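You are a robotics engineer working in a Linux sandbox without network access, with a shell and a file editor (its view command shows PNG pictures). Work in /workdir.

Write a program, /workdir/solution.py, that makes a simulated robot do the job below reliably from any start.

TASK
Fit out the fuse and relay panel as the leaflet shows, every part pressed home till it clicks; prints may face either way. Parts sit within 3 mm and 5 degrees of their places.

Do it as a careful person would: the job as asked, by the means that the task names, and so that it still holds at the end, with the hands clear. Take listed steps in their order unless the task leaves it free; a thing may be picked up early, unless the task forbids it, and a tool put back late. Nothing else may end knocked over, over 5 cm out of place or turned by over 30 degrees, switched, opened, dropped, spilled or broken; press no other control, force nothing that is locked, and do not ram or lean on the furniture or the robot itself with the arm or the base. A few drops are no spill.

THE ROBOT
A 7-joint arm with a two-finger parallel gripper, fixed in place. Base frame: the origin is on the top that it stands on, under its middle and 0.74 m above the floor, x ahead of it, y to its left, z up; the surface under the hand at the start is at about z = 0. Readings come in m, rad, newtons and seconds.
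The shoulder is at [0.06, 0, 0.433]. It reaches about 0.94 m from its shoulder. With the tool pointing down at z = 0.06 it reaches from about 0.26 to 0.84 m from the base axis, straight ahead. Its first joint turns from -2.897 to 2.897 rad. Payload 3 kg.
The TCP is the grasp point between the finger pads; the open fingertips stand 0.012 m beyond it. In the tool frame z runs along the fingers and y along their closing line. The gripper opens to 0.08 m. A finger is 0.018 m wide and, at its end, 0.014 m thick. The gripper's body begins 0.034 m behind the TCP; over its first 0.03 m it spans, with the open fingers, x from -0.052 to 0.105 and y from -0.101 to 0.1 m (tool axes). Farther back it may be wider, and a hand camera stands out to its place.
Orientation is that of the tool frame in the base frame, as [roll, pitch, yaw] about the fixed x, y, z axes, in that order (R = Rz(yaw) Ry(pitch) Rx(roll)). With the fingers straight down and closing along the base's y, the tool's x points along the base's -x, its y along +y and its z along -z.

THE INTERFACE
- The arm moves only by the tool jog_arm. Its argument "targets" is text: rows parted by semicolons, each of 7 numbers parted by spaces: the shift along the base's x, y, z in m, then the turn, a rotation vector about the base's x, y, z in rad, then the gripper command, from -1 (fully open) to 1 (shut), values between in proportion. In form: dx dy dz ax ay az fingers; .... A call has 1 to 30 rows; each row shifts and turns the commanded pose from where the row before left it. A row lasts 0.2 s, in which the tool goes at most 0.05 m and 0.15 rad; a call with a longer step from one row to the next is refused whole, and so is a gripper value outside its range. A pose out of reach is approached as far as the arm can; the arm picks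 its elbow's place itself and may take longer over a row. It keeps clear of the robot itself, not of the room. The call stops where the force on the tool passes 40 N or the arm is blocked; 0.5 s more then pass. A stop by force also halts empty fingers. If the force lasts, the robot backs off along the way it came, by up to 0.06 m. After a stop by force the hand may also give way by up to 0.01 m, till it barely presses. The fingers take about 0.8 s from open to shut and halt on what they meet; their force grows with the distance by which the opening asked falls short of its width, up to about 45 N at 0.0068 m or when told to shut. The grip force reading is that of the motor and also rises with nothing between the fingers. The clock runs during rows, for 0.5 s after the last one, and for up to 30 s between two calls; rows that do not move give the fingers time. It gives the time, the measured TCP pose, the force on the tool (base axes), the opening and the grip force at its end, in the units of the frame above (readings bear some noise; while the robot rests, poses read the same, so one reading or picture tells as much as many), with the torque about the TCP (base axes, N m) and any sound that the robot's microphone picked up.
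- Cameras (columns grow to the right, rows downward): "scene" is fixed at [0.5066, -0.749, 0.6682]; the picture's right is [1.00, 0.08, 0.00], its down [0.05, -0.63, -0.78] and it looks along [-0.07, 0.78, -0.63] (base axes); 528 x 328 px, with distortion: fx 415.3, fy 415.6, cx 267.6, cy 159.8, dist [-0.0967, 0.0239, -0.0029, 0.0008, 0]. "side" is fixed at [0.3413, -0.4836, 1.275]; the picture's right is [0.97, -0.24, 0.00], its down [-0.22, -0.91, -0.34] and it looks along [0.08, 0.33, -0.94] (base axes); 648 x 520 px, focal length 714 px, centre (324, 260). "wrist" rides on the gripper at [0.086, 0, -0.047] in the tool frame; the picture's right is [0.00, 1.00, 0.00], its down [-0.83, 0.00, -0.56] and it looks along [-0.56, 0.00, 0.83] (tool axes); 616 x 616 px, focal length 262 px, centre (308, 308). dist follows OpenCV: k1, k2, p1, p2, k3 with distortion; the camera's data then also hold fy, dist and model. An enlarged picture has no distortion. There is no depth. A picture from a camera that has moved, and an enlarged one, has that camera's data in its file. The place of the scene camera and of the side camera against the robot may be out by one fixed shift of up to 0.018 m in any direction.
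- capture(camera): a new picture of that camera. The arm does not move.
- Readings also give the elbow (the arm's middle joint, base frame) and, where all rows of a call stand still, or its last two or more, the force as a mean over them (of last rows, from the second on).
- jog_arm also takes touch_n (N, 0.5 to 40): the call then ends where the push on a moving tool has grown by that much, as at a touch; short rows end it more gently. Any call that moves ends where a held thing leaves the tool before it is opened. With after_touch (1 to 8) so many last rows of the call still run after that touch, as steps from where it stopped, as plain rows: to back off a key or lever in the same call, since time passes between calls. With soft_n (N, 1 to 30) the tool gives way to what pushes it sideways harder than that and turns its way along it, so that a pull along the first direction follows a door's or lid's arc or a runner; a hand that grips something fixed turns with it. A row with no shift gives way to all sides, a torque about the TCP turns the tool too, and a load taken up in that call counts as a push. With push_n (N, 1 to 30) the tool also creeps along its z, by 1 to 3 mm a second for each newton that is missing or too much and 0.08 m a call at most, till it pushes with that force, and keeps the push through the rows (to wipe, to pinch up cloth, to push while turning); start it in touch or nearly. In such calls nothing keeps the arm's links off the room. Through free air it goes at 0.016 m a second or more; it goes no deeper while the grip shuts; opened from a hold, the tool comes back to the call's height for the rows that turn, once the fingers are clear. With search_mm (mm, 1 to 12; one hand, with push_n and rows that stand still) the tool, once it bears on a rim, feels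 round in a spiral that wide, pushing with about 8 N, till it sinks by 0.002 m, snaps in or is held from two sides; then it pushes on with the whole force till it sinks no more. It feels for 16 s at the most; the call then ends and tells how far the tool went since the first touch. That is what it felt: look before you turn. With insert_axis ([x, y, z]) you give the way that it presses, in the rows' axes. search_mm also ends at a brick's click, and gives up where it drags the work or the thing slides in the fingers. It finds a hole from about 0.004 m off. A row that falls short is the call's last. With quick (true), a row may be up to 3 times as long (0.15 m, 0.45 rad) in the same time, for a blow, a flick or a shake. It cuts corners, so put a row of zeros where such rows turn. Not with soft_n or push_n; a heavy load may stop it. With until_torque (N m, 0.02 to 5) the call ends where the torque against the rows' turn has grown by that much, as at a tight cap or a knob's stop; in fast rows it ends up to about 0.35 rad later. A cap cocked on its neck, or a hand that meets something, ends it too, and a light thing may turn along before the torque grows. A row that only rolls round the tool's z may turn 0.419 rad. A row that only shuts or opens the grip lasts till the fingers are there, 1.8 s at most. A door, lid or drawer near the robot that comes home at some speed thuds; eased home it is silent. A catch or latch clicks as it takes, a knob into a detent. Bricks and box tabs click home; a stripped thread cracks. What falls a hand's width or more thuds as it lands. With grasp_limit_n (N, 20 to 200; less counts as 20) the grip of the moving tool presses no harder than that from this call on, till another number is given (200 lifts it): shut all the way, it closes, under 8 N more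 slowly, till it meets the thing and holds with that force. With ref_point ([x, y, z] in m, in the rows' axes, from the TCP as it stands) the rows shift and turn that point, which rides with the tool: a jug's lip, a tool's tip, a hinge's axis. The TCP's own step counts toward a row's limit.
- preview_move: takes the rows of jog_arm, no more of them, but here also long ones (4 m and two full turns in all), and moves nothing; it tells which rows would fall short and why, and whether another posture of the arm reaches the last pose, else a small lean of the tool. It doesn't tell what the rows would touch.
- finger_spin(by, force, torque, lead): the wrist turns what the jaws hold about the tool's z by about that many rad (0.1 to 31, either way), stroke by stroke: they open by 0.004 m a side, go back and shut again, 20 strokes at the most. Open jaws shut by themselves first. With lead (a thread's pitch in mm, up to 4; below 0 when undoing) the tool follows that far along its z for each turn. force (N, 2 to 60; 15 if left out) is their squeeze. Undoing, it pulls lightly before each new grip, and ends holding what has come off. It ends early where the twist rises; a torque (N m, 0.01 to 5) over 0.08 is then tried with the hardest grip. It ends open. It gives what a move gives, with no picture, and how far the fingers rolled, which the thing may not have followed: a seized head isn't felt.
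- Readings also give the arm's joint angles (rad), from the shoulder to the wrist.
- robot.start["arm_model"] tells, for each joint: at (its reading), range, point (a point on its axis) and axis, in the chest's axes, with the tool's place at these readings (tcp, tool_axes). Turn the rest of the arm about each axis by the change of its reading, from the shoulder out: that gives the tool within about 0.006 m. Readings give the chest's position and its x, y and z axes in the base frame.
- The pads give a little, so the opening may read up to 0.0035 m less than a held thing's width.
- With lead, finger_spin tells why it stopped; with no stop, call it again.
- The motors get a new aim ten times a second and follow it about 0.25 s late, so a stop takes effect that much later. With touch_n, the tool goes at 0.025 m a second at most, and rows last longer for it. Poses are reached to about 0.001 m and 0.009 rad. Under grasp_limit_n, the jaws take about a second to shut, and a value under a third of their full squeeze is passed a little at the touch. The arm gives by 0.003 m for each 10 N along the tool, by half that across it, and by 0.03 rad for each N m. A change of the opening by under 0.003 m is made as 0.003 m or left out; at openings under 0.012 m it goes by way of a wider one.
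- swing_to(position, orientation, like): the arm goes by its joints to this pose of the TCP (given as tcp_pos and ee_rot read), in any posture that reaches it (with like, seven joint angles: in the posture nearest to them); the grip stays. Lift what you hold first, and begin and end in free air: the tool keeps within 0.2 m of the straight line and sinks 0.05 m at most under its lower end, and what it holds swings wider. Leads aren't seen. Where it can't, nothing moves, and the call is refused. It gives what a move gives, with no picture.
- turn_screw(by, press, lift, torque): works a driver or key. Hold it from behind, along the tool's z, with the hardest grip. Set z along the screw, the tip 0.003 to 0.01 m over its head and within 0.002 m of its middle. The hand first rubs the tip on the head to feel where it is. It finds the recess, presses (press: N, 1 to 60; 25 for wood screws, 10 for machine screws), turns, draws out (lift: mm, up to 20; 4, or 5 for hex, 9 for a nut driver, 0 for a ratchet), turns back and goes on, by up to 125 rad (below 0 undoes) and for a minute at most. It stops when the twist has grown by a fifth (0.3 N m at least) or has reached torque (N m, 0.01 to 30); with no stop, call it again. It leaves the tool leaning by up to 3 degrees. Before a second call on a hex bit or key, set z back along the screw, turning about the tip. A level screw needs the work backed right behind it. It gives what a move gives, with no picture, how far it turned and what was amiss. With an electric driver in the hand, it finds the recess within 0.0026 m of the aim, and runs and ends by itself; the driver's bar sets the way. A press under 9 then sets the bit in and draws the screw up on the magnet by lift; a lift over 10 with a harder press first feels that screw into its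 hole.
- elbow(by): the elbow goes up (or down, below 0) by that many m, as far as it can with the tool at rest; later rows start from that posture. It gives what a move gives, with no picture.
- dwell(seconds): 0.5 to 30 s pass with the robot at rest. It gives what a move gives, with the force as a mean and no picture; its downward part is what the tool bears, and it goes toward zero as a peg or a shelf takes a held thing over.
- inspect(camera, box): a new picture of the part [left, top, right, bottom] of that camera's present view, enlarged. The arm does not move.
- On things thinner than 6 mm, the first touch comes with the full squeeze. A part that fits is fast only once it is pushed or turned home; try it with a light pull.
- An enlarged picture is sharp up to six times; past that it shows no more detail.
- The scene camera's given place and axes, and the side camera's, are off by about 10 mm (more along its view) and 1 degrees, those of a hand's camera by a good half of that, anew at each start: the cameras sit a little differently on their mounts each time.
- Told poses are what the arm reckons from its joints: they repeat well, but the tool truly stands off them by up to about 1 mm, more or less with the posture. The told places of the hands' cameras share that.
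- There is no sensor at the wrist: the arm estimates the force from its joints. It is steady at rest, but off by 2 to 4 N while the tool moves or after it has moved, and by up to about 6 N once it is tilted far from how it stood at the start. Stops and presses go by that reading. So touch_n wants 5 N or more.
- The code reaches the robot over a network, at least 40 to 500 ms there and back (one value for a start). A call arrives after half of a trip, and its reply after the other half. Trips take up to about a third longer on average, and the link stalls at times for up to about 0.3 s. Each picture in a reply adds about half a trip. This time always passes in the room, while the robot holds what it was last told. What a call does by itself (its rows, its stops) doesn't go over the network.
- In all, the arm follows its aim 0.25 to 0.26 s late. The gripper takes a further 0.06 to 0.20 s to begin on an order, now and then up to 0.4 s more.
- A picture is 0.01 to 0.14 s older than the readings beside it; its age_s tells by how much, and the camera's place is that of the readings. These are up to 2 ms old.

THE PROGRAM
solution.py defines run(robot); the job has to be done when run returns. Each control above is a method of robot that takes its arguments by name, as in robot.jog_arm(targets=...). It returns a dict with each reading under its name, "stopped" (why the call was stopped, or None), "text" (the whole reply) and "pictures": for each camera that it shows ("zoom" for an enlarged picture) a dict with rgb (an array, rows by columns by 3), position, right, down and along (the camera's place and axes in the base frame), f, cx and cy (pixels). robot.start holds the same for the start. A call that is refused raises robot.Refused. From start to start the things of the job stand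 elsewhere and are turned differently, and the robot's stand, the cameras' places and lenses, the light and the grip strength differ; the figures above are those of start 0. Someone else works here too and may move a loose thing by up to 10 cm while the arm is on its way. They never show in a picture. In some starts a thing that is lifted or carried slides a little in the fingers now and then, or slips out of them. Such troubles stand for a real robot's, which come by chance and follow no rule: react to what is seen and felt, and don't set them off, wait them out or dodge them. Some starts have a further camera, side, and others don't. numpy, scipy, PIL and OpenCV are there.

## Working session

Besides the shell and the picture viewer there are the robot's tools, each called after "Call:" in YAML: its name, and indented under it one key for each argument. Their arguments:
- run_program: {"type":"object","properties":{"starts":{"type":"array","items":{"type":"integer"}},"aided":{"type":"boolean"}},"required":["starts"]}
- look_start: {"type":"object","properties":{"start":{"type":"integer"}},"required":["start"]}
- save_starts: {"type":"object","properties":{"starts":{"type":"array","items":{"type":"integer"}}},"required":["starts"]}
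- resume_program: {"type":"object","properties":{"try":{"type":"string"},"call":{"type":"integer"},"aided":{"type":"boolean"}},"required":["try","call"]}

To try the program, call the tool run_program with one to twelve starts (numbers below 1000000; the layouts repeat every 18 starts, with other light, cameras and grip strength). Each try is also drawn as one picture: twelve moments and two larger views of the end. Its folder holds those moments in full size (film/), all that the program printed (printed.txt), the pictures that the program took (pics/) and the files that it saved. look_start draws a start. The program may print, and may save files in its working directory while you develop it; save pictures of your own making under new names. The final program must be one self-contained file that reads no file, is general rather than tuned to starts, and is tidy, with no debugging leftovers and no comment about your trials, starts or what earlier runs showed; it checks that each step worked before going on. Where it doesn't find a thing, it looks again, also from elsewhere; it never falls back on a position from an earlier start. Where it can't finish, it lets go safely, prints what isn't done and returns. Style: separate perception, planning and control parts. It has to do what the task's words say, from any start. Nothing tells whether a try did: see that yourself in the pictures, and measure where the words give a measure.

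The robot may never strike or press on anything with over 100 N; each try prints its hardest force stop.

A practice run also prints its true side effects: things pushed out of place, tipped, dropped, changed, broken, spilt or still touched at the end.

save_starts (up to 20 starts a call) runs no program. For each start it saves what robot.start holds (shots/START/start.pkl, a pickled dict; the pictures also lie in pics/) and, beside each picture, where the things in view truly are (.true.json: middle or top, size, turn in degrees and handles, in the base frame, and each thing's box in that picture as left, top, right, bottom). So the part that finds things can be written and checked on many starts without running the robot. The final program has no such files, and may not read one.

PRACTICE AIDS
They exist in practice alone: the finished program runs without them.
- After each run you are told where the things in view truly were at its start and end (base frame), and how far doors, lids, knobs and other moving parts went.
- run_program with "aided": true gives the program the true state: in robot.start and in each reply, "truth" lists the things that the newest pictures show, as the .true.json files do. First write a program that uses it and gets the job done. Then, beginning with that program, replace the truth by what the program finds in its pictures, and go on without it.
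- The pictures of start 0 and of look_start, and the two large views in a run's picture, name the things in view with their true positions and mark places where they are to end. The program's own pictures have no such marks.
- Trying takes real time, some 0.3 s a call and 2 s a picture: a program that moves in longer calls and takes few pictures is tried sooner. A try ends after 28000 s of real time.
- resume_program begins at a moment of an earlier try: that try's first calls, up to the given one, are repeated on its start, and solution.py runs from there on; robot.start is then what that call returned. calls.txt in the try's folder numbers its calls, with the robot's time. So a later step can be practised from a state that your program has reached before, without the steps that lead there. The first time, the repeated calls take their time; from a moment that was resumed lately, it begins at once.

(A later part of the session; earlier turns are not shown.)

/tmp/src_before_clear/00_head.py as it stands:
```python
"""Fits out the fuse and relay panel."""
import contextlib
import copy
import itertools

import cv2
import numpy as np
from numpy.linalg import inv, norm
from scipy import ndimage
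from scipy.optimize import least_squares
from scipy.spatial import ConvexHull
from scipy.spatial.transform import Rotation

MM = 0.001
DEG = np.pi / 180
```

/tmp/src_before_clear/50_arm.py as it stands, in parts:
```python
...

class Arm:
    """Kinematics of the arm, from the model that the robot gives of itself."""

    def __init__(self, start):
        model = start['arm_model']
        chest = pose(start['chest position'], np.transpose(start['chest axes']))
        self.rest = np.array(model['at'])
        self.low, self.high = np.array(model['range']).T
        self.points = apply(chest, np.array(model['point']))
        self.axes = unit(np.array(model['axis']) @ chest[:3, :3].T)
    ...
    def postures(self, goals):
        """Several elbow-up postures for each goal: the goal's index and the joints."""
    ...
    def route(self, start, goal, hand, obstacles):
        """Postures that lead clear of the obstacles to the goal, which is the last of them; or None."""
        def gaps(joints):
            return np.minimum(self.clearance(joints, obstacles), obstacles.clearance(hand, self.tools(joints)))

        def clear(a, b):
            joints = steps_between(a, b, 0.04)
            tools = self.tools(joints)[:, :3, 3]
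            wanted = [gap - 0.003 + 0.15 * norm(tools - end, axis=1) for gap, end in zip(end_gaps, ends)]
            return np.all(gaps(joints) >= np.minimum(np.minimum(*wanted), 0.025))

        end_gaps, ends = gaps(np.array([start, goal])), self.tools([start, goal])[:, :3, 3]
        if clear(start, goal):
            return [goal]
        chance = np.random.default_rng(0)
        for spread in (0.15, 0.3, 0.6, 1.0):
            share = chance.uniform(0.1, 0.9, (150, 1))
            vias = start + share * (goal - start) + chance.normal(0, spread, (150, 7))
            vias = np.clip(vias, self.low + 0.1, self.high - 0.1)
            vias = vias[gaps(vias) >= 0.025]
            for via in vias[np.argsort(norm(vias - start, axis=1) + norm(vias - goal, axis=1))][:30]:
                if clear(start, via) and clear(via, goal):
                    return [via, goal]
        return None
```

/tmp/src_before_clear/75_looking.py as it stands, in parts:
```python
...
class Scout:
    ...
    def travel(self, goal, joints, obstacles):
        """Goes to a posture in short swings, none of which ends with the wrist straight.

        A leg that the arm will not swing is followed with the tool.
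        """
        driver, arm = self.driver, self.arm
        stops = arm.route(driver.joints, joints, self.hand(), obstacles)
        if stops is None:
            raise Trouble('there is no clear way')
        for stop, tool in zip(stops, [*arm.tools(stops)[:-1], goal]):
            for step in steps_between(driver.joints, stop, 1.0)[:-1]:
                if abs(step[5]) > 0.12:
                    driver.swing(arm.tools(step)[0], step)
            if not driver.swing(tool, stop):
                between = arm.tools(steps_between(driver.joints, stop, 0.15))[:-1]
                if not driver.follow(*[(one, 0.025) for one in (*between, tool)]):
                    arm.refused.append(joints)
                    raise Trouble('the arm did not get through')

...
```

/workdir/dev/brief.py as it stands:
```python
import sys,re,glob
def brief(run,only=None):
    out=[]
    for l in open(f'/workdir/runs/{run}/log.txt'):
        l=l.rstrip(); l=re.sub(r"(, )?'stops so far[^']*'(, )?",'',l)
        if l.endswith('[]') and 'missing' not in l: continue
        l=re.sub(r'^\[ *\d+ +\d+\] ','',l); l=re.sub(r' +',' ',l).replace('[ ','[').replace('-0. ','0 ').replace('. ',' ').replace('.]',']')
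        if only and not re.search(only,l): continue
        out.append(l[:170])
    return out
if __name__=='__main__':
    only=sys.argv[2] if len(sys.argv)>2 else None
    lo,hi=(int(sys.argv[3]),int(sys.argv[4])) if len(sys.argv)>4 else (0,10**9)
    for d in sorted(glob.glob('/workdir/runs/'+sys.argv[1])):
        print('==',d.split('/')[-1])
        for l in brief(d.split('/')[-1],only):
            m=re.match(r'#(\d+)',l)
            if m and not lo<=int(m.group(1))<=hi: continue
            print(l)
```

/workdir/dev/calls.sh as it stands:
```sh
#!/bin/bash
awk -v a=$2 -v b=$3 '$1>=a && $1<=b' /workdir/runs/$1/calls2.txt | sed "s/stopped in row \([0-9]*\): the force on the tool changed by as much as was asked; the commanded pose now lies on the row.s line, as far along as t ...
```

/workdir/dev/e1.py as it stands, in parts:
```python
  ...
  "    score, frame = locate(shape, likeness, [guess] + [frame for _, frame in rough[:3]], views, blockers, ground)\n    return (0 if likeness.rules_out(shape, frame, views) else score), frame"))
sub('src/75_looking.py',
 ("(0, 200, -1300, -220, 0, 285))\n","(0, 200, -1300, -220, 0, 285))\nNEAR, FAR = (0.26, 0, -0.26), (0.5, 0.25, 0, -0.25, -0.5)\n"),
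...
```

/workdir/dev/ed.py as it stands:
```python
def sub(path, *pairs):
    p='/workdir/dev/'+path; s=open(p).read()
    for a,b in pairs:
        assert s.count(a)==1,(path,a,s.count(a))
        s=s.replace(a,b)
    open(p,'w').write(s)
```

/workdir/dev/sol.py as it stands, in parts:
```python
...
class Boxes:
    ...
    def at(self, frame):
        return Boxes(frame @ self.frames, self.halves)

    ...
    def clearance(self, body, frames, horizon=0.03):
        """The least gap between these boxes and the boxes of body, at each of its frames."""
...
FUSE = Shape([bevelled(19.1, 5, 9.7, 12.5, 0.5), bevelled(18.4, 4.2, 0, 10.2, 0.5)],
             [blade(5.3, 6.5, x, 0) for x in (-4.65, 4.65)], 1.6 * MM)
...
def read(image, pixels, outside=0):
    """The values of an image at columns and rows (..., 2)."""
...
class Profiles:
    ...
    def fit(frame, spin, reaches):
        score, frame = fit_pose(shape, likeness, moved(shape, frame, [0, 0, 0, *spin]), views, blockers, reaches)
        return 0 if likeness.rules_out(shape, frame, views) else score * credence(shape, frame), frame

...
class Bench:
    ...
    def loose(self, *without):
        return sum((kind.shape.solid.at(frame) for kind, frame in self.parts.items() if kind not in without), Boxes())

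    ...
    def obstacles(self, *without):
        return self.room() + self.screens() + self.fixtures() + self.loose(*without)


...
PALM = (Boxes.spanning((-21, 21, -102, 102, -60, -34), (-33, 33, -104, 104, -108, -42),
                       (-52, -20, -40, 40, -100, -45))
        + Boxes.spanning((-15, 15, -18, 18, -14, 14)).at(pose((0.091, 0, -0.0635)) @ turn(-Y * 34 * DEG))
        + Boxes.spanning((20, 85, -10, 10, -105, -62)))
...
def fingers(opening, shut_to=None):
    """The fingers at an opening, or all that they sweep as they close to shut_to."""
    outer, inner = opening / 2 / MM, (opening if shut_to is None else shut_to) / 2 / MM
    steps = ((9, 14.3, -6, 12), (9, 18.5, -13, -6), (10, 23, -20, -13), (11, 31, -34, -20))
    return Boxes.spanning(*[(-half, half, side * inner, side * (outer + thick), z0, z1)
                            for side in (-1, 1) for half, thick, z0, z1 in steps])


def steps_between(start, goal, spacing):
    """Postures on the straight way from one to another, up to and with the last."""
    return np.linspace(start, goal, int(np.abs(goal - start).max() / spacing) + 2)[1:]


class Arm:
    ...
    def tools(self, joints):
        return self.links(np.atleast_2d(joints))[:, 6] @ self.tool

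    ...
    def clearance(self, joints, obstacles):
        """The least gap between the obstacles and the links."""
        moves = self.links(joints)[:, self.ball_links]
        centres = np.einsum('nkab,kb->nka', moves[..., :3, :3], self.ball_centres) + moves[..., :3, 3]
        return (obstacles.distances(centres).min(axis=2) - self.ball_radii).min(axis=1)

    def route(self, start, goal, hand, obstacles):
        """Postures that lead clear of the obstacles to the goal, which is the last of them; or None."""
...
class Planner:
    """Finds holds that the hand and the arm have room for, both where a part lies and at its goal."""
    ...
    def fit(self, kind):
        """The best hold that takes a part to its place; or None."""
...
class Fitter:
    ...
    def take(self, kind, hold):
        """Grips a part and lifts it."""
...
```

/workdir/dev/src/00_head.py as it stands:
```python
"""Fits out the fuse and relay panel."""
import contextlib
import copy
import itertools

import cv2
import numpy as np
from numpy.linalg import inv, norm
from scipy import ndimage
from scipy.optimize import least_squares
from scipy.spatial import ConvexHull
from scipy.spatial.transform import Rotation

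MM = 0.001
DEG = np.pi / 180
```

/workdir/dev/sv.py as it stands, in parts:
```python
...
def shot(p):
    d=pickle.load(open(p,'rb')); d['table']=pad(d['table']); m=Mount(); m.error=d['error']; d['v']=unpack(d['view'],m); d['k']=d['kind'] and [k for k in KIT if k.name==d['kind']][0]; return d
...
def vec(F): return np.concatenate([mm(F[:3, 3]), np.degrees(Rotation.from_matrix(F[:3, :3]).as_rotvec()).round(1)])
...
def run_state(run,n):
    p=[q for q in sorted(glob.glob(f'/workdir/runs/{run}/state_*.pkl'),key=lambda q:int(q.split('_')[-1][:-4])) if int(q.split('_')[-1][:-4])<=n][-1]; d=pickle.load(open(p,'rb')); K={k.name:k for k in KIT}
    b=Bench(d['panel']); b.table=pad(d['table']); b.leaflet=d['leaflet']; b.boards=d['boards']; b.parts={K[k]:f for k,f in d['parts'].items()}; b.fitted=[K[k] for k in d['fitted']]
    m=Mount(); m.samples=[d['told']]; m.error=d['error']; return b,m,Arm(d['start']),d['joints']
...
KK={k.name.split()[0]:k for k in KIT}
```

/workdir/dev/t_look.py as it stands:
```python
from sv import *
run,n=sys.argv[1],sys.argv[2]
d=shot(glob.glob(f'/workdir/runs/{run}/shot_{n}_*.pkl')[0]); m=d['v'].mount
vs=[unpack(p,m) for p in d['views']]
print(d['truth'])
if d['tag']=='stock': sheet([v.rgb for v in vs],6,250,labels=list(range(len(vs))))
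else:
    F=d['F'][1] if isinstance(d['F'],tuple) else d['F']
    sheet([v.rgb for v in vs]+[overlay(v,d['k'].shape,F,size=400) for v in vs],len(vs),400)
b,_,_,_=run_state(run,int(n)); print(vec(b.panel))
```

```bash
cd /workdir/dev; python3 brief.py '031_start70' '.' 0 480 | cut -c1-190 | head -130
```

```text
== 031_start70
#61 stock 2 missing [] off []
#61 surveyed [2 2.6 -6.4 0.1 -0.2 -0.1]
#68 examine 20 A fuse True 0.60 [70.9 -144.8 2.3] [0 1 0.04] err [-0.9 1.2 0.2] tilt 88/87
#68 take 20 A fuse move cost 1.9 lean 0->0 closing [-1 0 -0] [0 10.5 5.4]
#72 sight TROUBLE the 20 A fuse is not where it was
#82 examine 20 A fuse False 0.03 [70.9 -144.8 2.3] [0 1 0.04] err [-60.9 -0.8 0.2] tilt 88/87
#120 stock 2 missing [] off ['5 A fuse']
#126 examine 20 A fuse True 0.74 [130.6 -142.8 2.3] [0 1 0.04] err [-1.2 1.1 0.2] tilt 88/87
#126 take 20 A fuse move cost 1.9 lean 0->0 closing [1 0 0] [0 10.4 6.9]
#131 sight 0.83 [-0.8 -0.6 0 ] -0.1
#132 down 0.3 [0.3 0.1 0.8 -0.1 0 -0.1]
#134 took 18.2 of 19.1
#139 set down [150 -240 2.3]
#146 examine 20 A fuse True 0.72 [151.3 -238.9 2.3] [0 1 0.04] err [-0.6 0.5 0.2] tilt 88/87
#146 take 20 A fuse FIT cost 3.1 lean 52->36 closing [1 0 -0] [0 12.7 13 ]
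#152 sight 1.02 [-0.6 -0.2 0 ] -0.0
#153 down 0.4 [-1 0.1 0.6 0 0 0.2]
#155 took 18.2 of 19.1
#155 travel TROUBLE there is no clear way
#161 set down
#169 examine 20 A fuse True 0.85 [151.8 -237.9 2.3] [0 1 0.04] err [-1.2 0.6 0.2] tilt 88/87
#169 take 20 A fuse FIT cost 4.5 lean 52->36 closing [1 0 -0] [0 12.7 13 ]
#175 sight 0.99 [-0.3 -0.3 0 ] 0.3
#176 down 0.3 [-1 0.3 0.6 0.1 -0.1 0.1]
#178 took 18.2 of 19.1
#178 travel TROUBLE there is no clear way
#184 set down
#192 examine 20 A fuse True 0.87 [151.4 -237.7 2.3] [0 1 0.04] err [-0.6 0.9 0.2] tilt 88/87
#192 take 20 A fuse FIT cost 5.8 lean 52->36 closing [1 0 -0] [0 12.7 13 ]
#198 sight 0.96 [-0.3 -0.4 0 ] 0.2
#199 down 0.2 [-0.9 -0.2 0.7 -0.2 0.2 0.1]
#201 took 18.2 of 19.1
#201 travel TROUBLE there is no clear way
#207 set down
#215 examine 20 A fuse True 0.87 [151.2 -237.3 2.3] [0 1 0.04] err [-0.9 0.3 0.2] tilt 88/87
#215 take 20 A fuse move cost 1.9 lean 0->0 closing [-1 0 -0] [0 10.5 5.4]
#219 sight 0.80 [0.6 -0.3 0 ] 0.1
#220 down 0.2 [-0.2 -0.1 0.8 0.1 -0.1 0.3]
#222 took 18.2 of 19.1
#227 set down [150 -240 2.3]
#234 examine 20 A fuse True 0.78 [149.1 -239.4 2.3] [0 1 0.04] err [-0.9 0.3 0.2] tilt 88/87
#234 take 20 A fuse FIT cost 3.1 lean 52->36 closing [1 0 0] [0 12.7 13 ]
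#239 sight 1.03 [-0.6 -0.6 0 ] 0.1
#240 down 0.4 [-1.5 0.4 -0.1 0 -0.1 0.1]
#242 took 18.2 of 19.1
#242 travel TROUBLE there is no clear way
#248 set down
#256 examine 20 A fuse True 0.89 [149.2 -238.9 2.3] [0 1 0.04] err [-0.8 0.8 0.2] tilt 88/87
#256 take 20 A fuse FIT cost 3.1 lean 52->36 closing [1 0 0] [0 12.7 13 ]
#261 sight 1.03 [-0.5 -0.5 0 ] 0.1
#262 down 0.2 [-1.6 0.1 -0.2 -0.1 -0.2 0 ]
#264 took 18.2 of 19.1
#264 travel TROUBLE there is no clear way
#270 set down
#278 examine 20 A fuse True 0.83 [150.1 -237.4 2.3] [0 1 0.04] err [-0.9 0.2 0.2] tilt 88/87
#278 take 20 A fuse FIT cost 4.5 lean 52->36 closing [1 0 0] [0 12.7 13 ]
#283 sight 0.96 [-0.5 -0.4 0 ] 0.1
#284 down 0.3 [-1.3 -0.2 0.2 -0.1 0.3 -0.1]
#286 took 18.2 of 19.1
#286 travel TROUBLE there is no clear way
#292 set down
#300 examine 20 A fuse True 0.86 [149.9 -236.5 2.3] [0 1 0.04] err [-1.1 0.2 0.2] tilt 88/87
#300 take 20 A fuse FIT cost 5.8 lean 52->36 closing [1 0 0] [0 12.7 13 ]
#305 sight 1.00 [-0.6 -0.4 0 ] 0.2
#306 down 0.4 [-0.8 -0.5 0.8 -0.1 -0.2 0.1]
#308 took 18.2 of 19.1
#308 travel TROUBLE there is no clear way
#314 set down
#322 examine 20 A fuse True 0.82 [149.9 -235 2.3] [0 1 0.04] err [-1.3 0.8 0.2] tilt 88/87
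#322 take 20 A fuse move cost 1.9 lean 0->0 closing [-1 0 -0] [0 10.5 5.4]
#325 sight 0.78 [0.3 0 0 ] 0.0
#326 down 0.4 [0.3 0 0.8 0 0.2 -0.1]
#328 took 18.2 of 19.1
#333 set down [100 -240 2.3]
#339 examine 20 A fuse True 0.77 [99.9 -239 2.3] [0 1 0.04] err [-1.2 0.8 0.2] tilt 88/87
#339 take 20 A fuse FIT cost 3.1 lean 52->36 closing [1 0 0] [0 12.7 13 ]
#345 sight 1.01 [-0.4 -0.3 0 ] 0.3
#346 down 0.2 [-0.6 -0.2 1.1 -0.2 -0.1 0.2]
#348 took 18.2 of 19.1
#348 travel TROUBLE there is no clear way
#354 set down
#362 examine 20 A fuse True 0.87 [99.5 -238.8 2.3] [0 1 0.04] err [-0.8 0.1 0.2] tilt 88/87
#362 take 20 A fuse FIT cost 4.5 lean 52->36 closing [1 0 0] [0 12.7 13 ]
#366 sight 0.96 [-0.5 -0.3 0 ] 0.2
#367 down 0.2 [-0.8 -0.5 0.8 -0.3 -0.2 0.1]
#369 took 18.2 of 19.1
#369 travel TROUBLE there is no clear way
#375 set down
#383 examine 20 A fuse True 0.86 [99.5 -238.1 2.3] [0 1 0.04] err [-0.7 0.8 0.2] tilt 88/87
#383 take 20 A fuse FIT cost 3.1 lean 52->36 closing [1 0 -0] [0 12.7 13 ]
#387 sight 0.97 [-0.4 -0.4 0 ] 0.2
#388 down 0.4 [-0.6 0.1 1 0.2 0 -0.1]
#390 took 18.2 of 19.1
#390 travel TROUBLE there is no clear way
#396 set down
#404 examine 20 A fuse True 0.88 [100.5 -238.3 2.3] [0 1 0.04] err [-0.7 0.7 0.2] tilt 88/87
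#404 take 20 A fuse FIT cost 4.4 lean 52->36 closing [1 0 -0] [0 12.7 13 ]
#409 sight 0.99 [-0.7 -0.4 0 ] 0.1
#410 down 0.2 [-0.8 -0.5 0.8 0 0.1 0 ]
#412 took 18.2 of 19.1
#412 travel TROUBLE there is no clear way
#418 set down
#426 examine 20 A fuse True 0.86 [101.1 -237.2 2.3] [0 1 0.04] err [-1.2 0.9 0.2] tilt 88/87
#426 take 20 A fuse FIT cost 5.7 lean 52->36 closing [1 0 0] [0 12.7 13 ]
#431 sight 0.97 [-0.4 -0.1 0 ] 0.2
#432 down 0.4 [-0.7 0.1 1 -0.2 0 0.1]
#434 took 18.2 of 19.1
#434 travel TROUBLE there is no clear way
#440 set down
#448 examine 20 A fuse True 0.84 [102.4 -235 2.3] [0 1 0.04] err [-1 0.1 0.2] tilt 88/87
#448 take 20 A fuse move cost 1.9 lean 0->0 closing [-1 0 -0] [0 10.5 5.4]
#453 sight 0.84 [0.3 -0.1 0 ] -0.0
#454 down 0.2 [-0.5 0 0.8 0.2 0.1 0.2]
#456 took 18.2 of 19.1
#460 jog_arm ['stopped in row 1: the force on the tool passed its limit at 40 N (the readings are from after the stop); the c']
#461 set down [50 -200 2.3]
#467 examine 20 A fuse True 0.82 [49.8 -199.1 2.3] [0 1 0.04] err [-0.6 1 0.2] tilt 88/87
#467 take 20 A fuse FIT cost 3.1 lean 52->36 closing [1 0 -0] [0 12.7 13 ]
#473 sight 0.88 [-0.6 -0.5 0 ] 0.4
#474 jog_arm ['stopped in row 17: the force on the tool passed its limit at 40 N (the readings are from after the stop); the ']
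#474 down 0.3 [-1.3 0.4 0.2 0.1 -0.1 -0.1]
#476 took 18.2 of 19.1
#476 travel TROUBLE there is no clear way
end 1170 501316
```

```bash
cd /workdir/dev; python3 brief.py '031_start89' 'examine|stock|TROUBLE|DONE|DOUBT|take|set down|thud' 660 2000 | cut -c1-150 | head -110
```

```text
== 031_start89
#667 examine 15 A fuse False 0.02 [133.1 -156.7 17.3] [0 0.55 0.83] err [-55 60.6 -9.1] tilt 34/86
#704 stock 2 missing [] off ['15 A fuse']
#717 examine 15 A fuse True 0.53 [218.7 -191.8 13.5] [-0.02 -0.2 0.98] err [28.5 24.9 -13.5] tilt 11/86
#726 examine ignition unit True 0.55 [199.9 -199.6 11 ] [0 1 -0] err [-0.2 0.1 0.3] tilt 90/90
#726 take ignition unit move cost 0.7 lean 0->0 closing [-1 0 -0] [0 4 20]
#738 set down [150 -200 11]
#745 examine 15 A fuse False 0.03 [218.7 -191.8 13.5] [-0.02 -0.2 0.98] err [62.5 27.9 -13.5] tilt 11/87
#783 stock 2 missing ['15 A fuse'] off []
#822 stock 2 missing ['15 A fuse'] off []
#855 travel TROUBLE there is no clear way
#895 stock 2 missing ['15 A fuse'] off []
#932 stock 2 missing [] off ['diode block', '15 A fuse']
#939 examine 15 A fuse True 0.56 [167.2 -186.5 15.5] [0.01 -0.41 0.91] err [10.2 33.4 -11.2] tilt 24/87
#947 examine ignition unit True 0.46 [150.9 -200.7 11 ] [0 1 -0] err [-0.5 -0.2 0.3] tilt 90/90
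#947 take ignition unit move cost 0.9 lean 0->0 closing [-1 0 -0] [0 4 30]
#960 set down [250 -240 11]
#967 examine 15 A fuse False 0.02 [167.2 -186.5 15.5] [0.01 -0.41 0.91] err [-73.8 71.4 -11.2] tilt 24/87
#1005 stock 2 missing [] off ['ignition unit']
#1018 examine 15 A fuse False 0.22 [242.1 -250.2 13.9] [-0.01 -0.08 -1 ] err [2.4 8.2 -6.6] tilt 176/87
#1025 examine 15 A fuse True 0.49 [249.1 -219 16.8] [-0.07 0.3 0.95] err [9.8 40.1 -10.1] tilt 18/87
#1032 examine ignition unit True 0.54 [249.7 -240.3 11 ] [0 1 0] err [-0.4 0.6 0.3] tilt 90/90
#1032 take ignition unit move cost 0.7 lean 0->0 closing [-1 0 -0] [0 4 20]
#1044 set down [100 -160 11]
#1051 examine 15 A fuse False 0.03 [249.1 -219 16.8] [-0.07 0.3 0.95] err [143.8 -37.9 -10.1] tilt 18/87
#1090 stock 2 missing [] off ['15 A fuse']
#1105 examine 15 A fuse False 0.20 [98.4 -19.4 5.1] [0.21 0.12 -0.97] err [-8 159.9 -15.5] tilt 166/87
#1145 stock 2 missing ['15 A fuse'] off []
#1178 travel TROUBLE there is no clear way
#1218 stock 2 missing ['15 A fuse'] off []
#1255 stock 2 missing [] off ['15 A fuse']
#1271 examine 15 A fuse False 0.18 [98.9 -44.9 15.6] [0.16 -0.09 -0.98] err [-6.9 134.5 -4.9] tilt 169/87
#1280 examine 15 A fuse True 0.43 [91 -147.2 6.2] [-0.06 -0.77 -0.63] err [-14.3 30.2 -15.5] tilt 129/87
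#1289 examine ignition unit True 0.47 [101 -160.5 11 ] [0 1 -0] err [-0.5 -0.1 0.3] tilt 90/90
#1289 take ignition unit move cost 0.7 lean 0->0 closing [1 0 0] [0 4 21]
#1302 set down [150 -200 11]
#1311 examine 15 A fuse False 0.03 [91 -147.2 6.2] [-0.06 -0.77 -0.63] err [-63.3 69.2 -15.5] tilt 129/87
#1349 stock 2 missing [] off ['15 A fuse']
#1365 examine 15 A fuse False 0.17 [108.9 -27 15.7] [-0.12 0.08 0.99] err [-45.8 192.4 -11.2] tilt 8/87
#1381 examine 15 A fuse False 0.19 [109.4 -27.3 36.9] [0.13 0.96 0.23] err [-48.7 191.1 12.4] tilt 77/87
#1396 examine 15 A fuse False 0.19 [108.9 -44.1 7.6] [-0.04 0.14 -0.99] err [-46.5 175 -12.9] tilt 172/87
#1436 stock 2 missing ['15 A fuse'] off []
#1469 travel TROUBLE there is no clear way
#1509 stock 2 missing ['15 A fuse'] off []
#1546 stock 2 missing [] off ['diode block', '15 A fuse']
#1560 examine 15 A fuse False 0.27 [175.4 -203.8 15.6] [-0.05 0.08 1 ] err [20.9 15.4 -11.4] tilt 5/87
#1575 examine 15 A fuse False 0.18 [103.8 -30.7 7.2] [-0.05 -0.06 1 ] err [-51.3 188.4 -19.8] tilt 4/87
#1608 travel TROUBLE there is no clear way
#1643 stock 2 missing [] off ['ignition unit', '15 A fuse']
#1657 examine 15 A fuse True 0.24 [167.6 -186.2 17.1] [0.2 -0.25 0.95] err [12.1 32.1 -9.7] tilt 19/87
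#1657 take 15 A fuse FIT cost 3.5 lean 21->3 closing [0 -1 -0] [-12.1 0 22.3]
#1666 take TROUBLE the fingers did not close on the 15 A fuse
#1679 examine 15 A fuse False 0.27 [168.2 -185.9 17.1] [0.2 -0.25 0.95] err [9.8 32.4 -9.7] tilt 19/87
#1717 stock 2 missing [] off ['15 A fuse']
#1732 examine 15 A fuse False 0.17 [109.6 -26.6 36.1] [0.12 0.88 0.46] err [-51.3 192.2 10.9] tilt 63/87
#1749 examine 15 A fuse False 0.18 [108.9 -25.4 12.4] [0.02 0.37 -0.93] err [-50.3 193.6 -8.3] tilt 158/87
#1789 stock 2 missing [] off ['15 A fuse']
#1805 examine 15 A fuse False 0.28 [148.7 -204.2 -1.7] [0.01 0.97 0.22] err [-7.9 11.8 -26.2] tilt 77/87
#1840 travel TROUBLE there is no clear way
#1880 stock 2 missing [] off ['15 A fuse']
#1886 examine 15 A fuse False 0.11 [107.8 -44.6 7.6] [-0.03 -0.01 1 ] err [-50.2 174.5 -19.4] tilt 2/87
#1924 stock 2 missing [] off ['diode block', '15 A fuse']
#1939 examine 15 A fuse False 0.13 [104.7 -17.5 37.7] [0.07 0.95 0.32] err [-56.3 201.6 12.9] tilt 72/87
#1948 examine 15 A fuse False 0.17 [99.2 -44.4 17.1] [0.15 -0.07 -0.99] err [-58.6 174 -3.5] tilt 170/87
#1963 examine 15 A fuse False 0.17 [105.2 -30.9 41.6] [-0.03 -0.01 1 ] err [-52.8 188.2 14.6] tilt 2/87
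#1996 travel TROUBLE there is no clear way
```

```bash
cd /workdir/dev; export OMP_NUM_THREADS=1; cat > /tmp/r.py <<'EOF'
from sv import *
b,m,arm,q=run_state('031_start70',146)
k=KK['20']; P=Planner(arm,b,q); h=P.fit(k)
print(h.take.joints,h.leave.joints, vec(b.panel))
hand=PALM+fingers(0.018)+k.shape.solid.at(inv(h.local)); ob=b.obstacles(k)
J=steps_between(h.take.joints,h.leave.joints,0.2)
print(arm.clearance(J,ob)*1000); print(ob.clearance(hand,arm.tools(J))*1000); print(arm.tools(J)[:,:3,3])
print(arm.route(h.take.joints,h.leave.joints,hand,ob))
EOF
python3 /tmp/r.py 2>&1 | tail -40 || true; cp /tmp/r.py r_tmp.py; python3 r_tmp.py; bash calls.sh 031_start70 153 156 420
```

```text
Traceback (most recent call last):
  File "/tmp/r.py", line 1, in <module>
    from sv import *
ModuleNotFoundError: No module named 'sv'
[-0.549  0.681  0.383  2.083  2.24   0.45   0.205] [ 2.066  1.129 -1.105  2.604  2.362  0.474 -0.98 ] [499.2 180.1  -0.    0.    0.   -0. ]
[115.901  78.72   52.524  41.942  43.627  41.329  45.322  55.351  42.412  26.265  18.952  19.488  24.533  26.297]
[ 30.     27.919  -2.777 -26.349 -41.984 -49.527 -49.001 -40.608 -24.721  -1.876  27.248  30.     30.     30.   ]
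[[ 0.61  -0.011  0.083]
 [ 0.571  0.028  0.046]
 [ 0.53   0.054  0.017]
 [ 0.491  0.069 -0.005]
 [ 0.458  0.074 -0.019]
 [ 0.432  0.072 -0.026]
 [ 0.416  0.067 -0.025]
 [ 0.409  0.061 -0.016]
 [ 0.41   0.058 -0.   ]
 [ 0.418  0.062  0.022]
 [ 0.429  0.073  0.051]
 [ 0.441  0.093  0.084]
 [ 0.449  0.122  0.122]
 [ 0.452  0.157  0.163]]
None
153 234.8 {'-0.000063 -0.000020 -0.004444 0 0 -0.000026 0.347500 x18', 'touch_n': 6} [0.6441, -0.0619, 0.0145] [-3.138, -0.907, 0.436] F [0.1, -2.4, 2.3] w 0.0259 0.0 q [-0.463, 0.962, 0.264, 1.913, 2.304, 0.557, 0.079] 0 ["STOP 17"]
154 236.2 {'0 0 0 0 0 0 1.000000 x1', 'grasp_limit_n': 200} [0.6441, -0.0619, 0.0145] [-3.138, -0.907, 0.436] F [0.2, -2.8, 2.0] w 0.0182 37.1 q [-0.463, 0.962, 0.264, 1.913, 2.304, 0.557, 0.079] 0 []
155 238.3 {'0 0 0.005000 0 0 0 1.000000 x7'} [0.6442, -0.0608, 0.1251] [-3.136, -0.907, 0.435] F [1.6, -2.6, 1.2] w 0.0182 37.1 q [-0.504, 0.668, 0.339, 2.091, 2.241, 0.473, 0.232] 0 []
156 239.7 {'0 0 0 0 0 0 1.000000 x1'} [0.6444, -0.0609, 0.1247] [-3.136, -0.907, 0.436] F [1.6, -2.9, 1.1] w 0.0182 37.7 q [-0.504, 0.67, 0.337, 2.089, 2.241, 0.473, 0.232] 0 []
```

```bash
cd /workdir/dev; export OMP_NUM_THREADS=1; python3 t_look.py 031_start89 646; python3 brief.py '031_start89' 'examine 15|stock|TROUBLE|DONE|DOUBT' 2000 2500 | cut -c1-150 | head -30; python3 brief.py '031_start[678][8571]' 'TROUBLE|DOUBT|thud|False 0|stock|passed its limit' | cut -c1-150
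```

```text
{'name': 'ignition unit', 'centre': [0.501, 0.124, 0.011], 'size': [0.046, 0.022, 0.051], 'yaw': 8.0, 'tilt': 90, 'foot_top_z': [0.0, 0.022]}
[350.  279.8   0.3   0.    0.    0.1]
== 031_start89
#2031 stock 2 missing [] off ['ignition unit', '15 A fuse']
#2048 examine 15 A fuse False 0.19 [128.5 -194.3 16.9] [0 -0.26 0.96] err [-30.1 24.5 -9.9] tilt 15/87
#2048 find TROUBLE the 15 A fuse was not found
#2105 DONE 7.5 A fuse
#2116 sight TROUBLE the 30 A fuse is not where it was
#2182 DONE 30 A fuse
#2232 DONE starter relay
#2284 DONE lamp relay
#2316 DONE flasher unit
#2348 DONE ignition unit
#2400 DONE diode block
#2451 DONE test port bung
== 031_start68
#62 stock 2 missing [] off []
#159 start TROUBLE the 10 A fuse slid in the fingers
#324 jog_arm ['stopped in row 1: the force on the tool passed its limit at 40 N (the readings are from after the stop); the c']
#326 take TROUBLE the fingers did not close on the 7.5 A fuse
#665 jog_arm ['stopped in row 3: the force on the tool passed its limit at 40 N (the readings are from after the stop); the c']
== 031_start71
#57 stock 2 missing [] off []
#70 sight TROUBLE the 20 A fuse is not where it was
#78 examine 20 A fuse False 0.04 [58.5 117.6 2.3] [0 1 0.04] err [75.2 -5.5 0 ] tilt 88/87
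#116 stock 2 missing [] off []
#267 jog_arm ['stopped in row 16: the force on the tool passed its limit at 40 N (the readings are from after the stop); the ']
#492 swing_to ['heard: thud', 'stopped: the held thing left the tool; the commanded pose is now the measured one']
#492 travel TROUBLE a swing was stopped
#502 examine starter relay False 0.08 [199.8 -240 10 ] [0 1 -0] err [-36.2 74 -9.2] tilt 90/180
#540 stock 2 missing [] off []
#591 start TROUBLE the starter relay would not go in
#680 start TROUBLE the lamp relay slid in the fingers
#744 start TROUBLE the flasher unit slid in the fingers
== 031_start85
#55 stock 2 missing [] off []
#71 take TROUBLE the fingers did not close on the 20 A fuse
#79 examine 20 A fuse False 0.03 [-6.2 -177.5 2.3] [0 1 0.04] err [45.7 50.6 0.1] tilt 88/87
#117 stock 2 missing [] off []
#356 jog_arm ['stopped in row 17: the force on the tool passed its limit at 40 N (the readings are from after the stop); the ']
#443 swing_to ['heard: thud', 'stopped: the held thing left the tool; the commanded pose is now the measured one']
#443 travel TROUBLE a swing was stopped
#445 set_down TROUBLE the starter relay slipped
#455 examine starter relay False 0.07 [356.8 49.5 14.3] [0.43 0.9 -0.01] err [-38.7 18.9 2.3] tilt 90/90
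#493 stock 2 missing [] off []
#509 take TROUBLE the starter relay slipped
#519 examine starter relay False 0.05 [399.7 30.1 12 ] [-1 0 -0] err [-6.1 63.1 1.9] tilt 90/90
#557 stock 2 missing [] off []
#874 press TROUBLE the test port bung did not go home
== 031_start87
#61 stock 2 missing [] off []
#387 take TROUBLE the starter relay slipped
#405 examine starter relay False 0.10 [126 64.8 14.2] [0.01 0.94 -0.34] err [-60.7 -22.2 5.4] tilt 110/90
#443 stock 2 missing [] off []
#729 jog_arm ['stopped in row 17: the force on the tool passed its limit at 40 N (the readings are from after the stop); the ']
```

View /tmp/m.png

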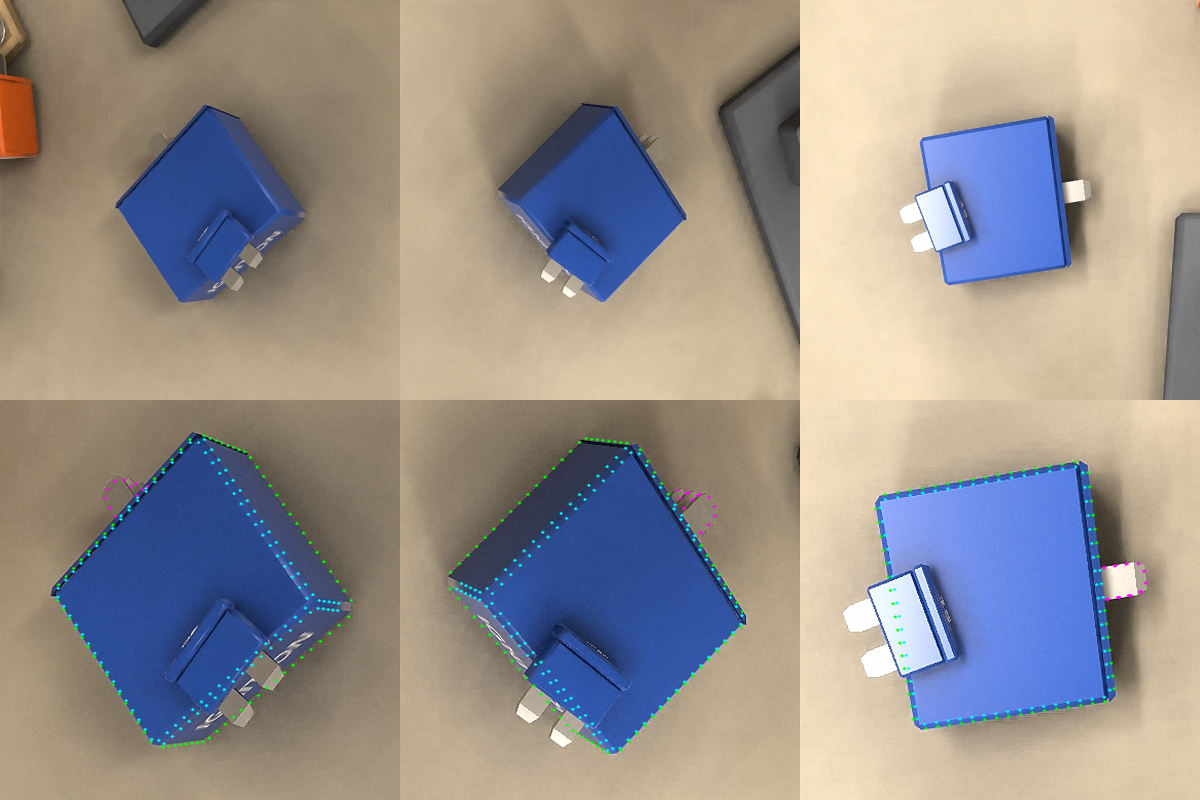

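```bash
cd /workdir/dev; export OMP_NUM_THREADS=1; python3 - <<'EOF'
from ed import sub
sub('src/00_head.py',('from scipy.spatial import ConvexHull','from scipy.sparse.csgraph import dijkstra\nfrom scipy.spatial import ConvexHull'))
sub('src/50_arm.py',('''        chance = np.random.default_rng(0)
        for spread in (0.15, 0.3, 0.6, 1.0):
            share = chance.uniform(0.1, 0.9, (150, 1))
            vias = start + share * (goal - start) + chance.normal(0, spread, (150, 7))
            vias = np.clip(vias, self.low + 0.1, self.high - 0.1)
            vias = vias[gaps(vias) >= 0.025]
            for via in vias[np.argsort(norm(vias - start, axis=1) + norm(vias - goal, axis=1))][:30]:
                if clear(start, via) and clear(via, goal):
                    return [via, goal]
        return None
''','''        chance, spreads = np.random.default_rng(0), np.repeat([0.1, 0.2, 0.35, 0.6], 150)[:, None]
        shares = np.clip(chance.uniform(-0.1, 1.1, spreads.shape), 0, 1)
        vias = start + shares * (goal - start) + chance.normal(0, spreads, (len(spreads), 7))
        vias = np.clip(vias, self.low + 0.1, self.high - 0.1)
        return way_through(np.array([start, *vias[gaps(vias) >= 0.028], goal]), clear)
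'''),
('''class Arm:
''','''def way_through(postures, clear):
    """A few of the postures that lead from the first to the last by legs that are clear; or None."""
    costs, checked = np.sum((postures[:, None] - postures) ** 2, axis=2) + 0.1, set()
    for _ in range(150):
        totals, before = dijkstra(costs, indices=0, return_predecessors=True)
        if np.isinf(totals[-1]):
            break
        path = [len(postures) - 1]
        while path[0]:
            path.insert(0, before[path[0]])
        legs = set(zip(path, path[1:]))
        for leg in legs - checked:
            costs[leg] = costs[leg] if clear(*postures[list(leg)]) else np.inf
        checked |= legs
        if all(np.isfinite(costs[leg]) for leg in legs):
            stops = [0]
            while stops[-1] != path[-1]:
                stops.append(next(n for n in path[::-1] if (stops[-1], n) in legs or clear(postures[stops[-1]], postures[n])))
            return list(postures[stops[1:]])
    return None


class Arm:
'''))
sub('src/75_looking.py',('''        if stops is None:
            raise''','''        if stops is None:
            arm.refused.append(joints)
            raise'''))
EOF
python3 build.py; cat >> r_tmp.py <<'EOF'
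t=time.time(); R=arm.route(h.take.joints,h.leave.joints,hand,ob); print(time.time()-t)
a=h.take.joints
for s in R:
    J=steps_between(a,s,0.2); print(arm.tools(J)[:,:3,3].round(2).tolist()); a=s
EOF
python3 r_tmp.py | tail -6
cat > /tmp/x.py <<'EOF'
import sys; sys.path.insert(0,'/workdir/dev')
from sv import *
for n in (500,636,717,939,1025,1280,1657):
    d=shot(f'/workdir/runs/031_start89/shot_{n}_examine.pkl'); b,_,_,_=run_state('031_start89',n+12); F=d['F'][1]
    print(n,b.loose(d['k']).clearance(FUSE.body,F[None])*1000)
EOF
python3 /tmp/x.py; grep -n "no clear way" ../runs/03*/log.txt | awk -F: '{print $1}' | sort | uniq -c
```

```text
 [ 0.429  0.073  0.051]
 [ 0.441  0.093  0.084]
 [ 0.449  0.122  0.122]
 [ 0.452  0.157  0.163]]
None
0.455089807510376
500 [-10.505]
636 [-10.721]
717 [-6.816]
939 [-9.238]
1025 [-7.267]
1280 [-12.364]
1657 [-6.986]
     13 ../runs/031_start70/log.txt
      7 ../runs/031_start89/log.txtTraceback (most recent call last):
  File "/workdir/dev/r_tmp.py", line 11, in <module>
    for s in R:
             ^
TypeError: 'NoneType' object is not iterable
```

```bash
cd /workdir/dev; export OMP_NUM_THREADS=1; cat > r_tmp.py <<'EOF'
from sv import *
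import sol
b,m,arm,q=run_state('031_start70',146)
k=KK['20']; P=Planner(arm,b,q); h=P.fit(k)
hand=PALM+fingers(0.018)+k.shape.solid.at(inv(h.local)); ob=b.obstacles(k)
wt=sol.way_through
def spy(p,clear):
    print(len(p)); n=[0,0]
    def c(a,b_):
        r=clear(a,b_); n[r*1]+=1; return r
    print('from start',sum(clear(p[0],x) for x in p[1:]),'to goal',sum(clear(x,p[-1]) for x in p[:-1]))
    r=wt(p,c); print(n); return r
sol.way_through=spy
t=time.time(); R=arm.route(h.take.joints,h.leave.joints,hand,ob); print(time.time()-t,R)
print(arm.tools([h.take.joints,h.leave.joints])[:,:3].round(2))
EOF
python3 r_tmp.py
```

```text
194
from start 138 to goal 2
[153, 64]
1.25337553024292 None
[[[ 0.56  0.43  0.71  0.64]
  [ 0.26 -0.9   0.34 -0.06]
  [ 0.79 -0.   -0.62  0.13]]

 [[-0.81  0.    0.58  0.45]
  [ 0.    1.   -0.    0.16]
  [-0.58 -0.   -0.81  0.16]]]
```

```bash
cd /workdir/dev; export OMP_NUM_THREADS=1; python3 - <<'EOF'
from ed import sub
import re
sub('src/00_head.py',('from scipy.sparse.csgraph import dijkstra\n',''))
s=open('src/50_arm.py').read()
a=s.index('def way_through'); b=s.index('class Arm:')
s=s[:a]+'''def way_through(start, goal, lures, clear):
    """Postures that lead from one to another by clear legs; or None. Trees grow from both ends toward the lures."""
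    trees = [[start]], [[goal]]
    for n, lure in enumerate(lures):
        own, other = trees[n % 2], trees[1 - n % 2]
        branch = min(own, key=lambda path: norm(path[-1] - lure))
        tip = branch[-1] + (lure - branch[-1]) * min(0.7 / norm(lure - branch[-1]), 1)
        if clear(branch[-1], tip):
            own.append(branch + [tip])
            rest = min(other, key=lambda path: norm(path[-1] - tip))
            if clear(tip, rest[-1]):
                return (own[-1] + rest[::-1])[::1 - 2 * (n % 2)]
    return None


def shortened(path, clear):
    """The postures after the first that a path cannot do without."""
    if len(path) == 1:
        return []
    onward = next(n for n in range(len(path) - 1, 0, -1) if n == 1 or clear(path[0], path[n]))
    return [path[onward]] + shortened(path[onward:], clear)


'''+s[b:]
a=s.index('        chance, spreads = ')
s=s[:a]+'''        chance, spreads = np.random.default_rng(0), np.linspace(0.2, 1, 1200)[:, None]
        lures = start + chance.uniform(0, 1, spreads.shape) * (goal - start) + chance.normal(0, spreads, (len(spreads), 7))
        lures = np.clip(lures, self.low + 0.1, self.high - 0.1)
        path = way_through(start, goal, lures[gaps(lures) >= 0.025], clear)
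        return path and shortened(path, clear)
'''
open('src/50_arm.py','w').write(s)
EOF
python3 build.py; cat > r_tmp.py <<'EOF'
from sv import *
import sol
b,m,arm,q=run_state('031_start70',146)
k=KK['20']; P=Planner(arm,b,q); h=P.fit(k)
hand=PALM+fingers(0.018)+k.shape.solid.at(inv(h.local)); ob=b.obstacles(k)
t=time.time(); R=arm.route(h.take.joints,h.leave.joints,hand,ob); print(time.time()-t,R)
a=h.take.joints
for s in R:
    J=steps_between(a,s,0.3); print(arm.tools(J)[:,:3,3].round(2).tolist()); a=s
print(h.take.cost,h.leave.cost,h.cost)
EOF
python3 r_tmp.py
```

```text
0.2740480899810791 [array([ 1.792,  0.526, -0.941,  2.565,  2.407,  0.176, -0.877]), array([ 2.074,  0.909, -0.999,  2.91 ,  1.981,  0.059, -0.214]), array([ 2.066,  1.129, -1.105,  2.604,  2.362,  0.474, -0.98 ])]
[[0.61, 0.0, 0.09], [0.57, 0.05, 0.08], [0.53, 0.08, 0.07], [0.5, 0.11, 0.08], [0.48, 0.13, 0.1], [0.46, 0.15, 0.12], [0.43, 0.18, 0.15], [0.41, 0.2, 0.17]]
[[0.38, 0.13, 0.16], [0.37, 0.06, 0.17], [0.36, 0.0, 0.21]]
[[0.39, 0.04, 0.19], [0.42, 0.1, 0.17], [0.45, 0.16, 0.16]]
0.5213926545034149 1.054463823291381 3.114593039616666
```

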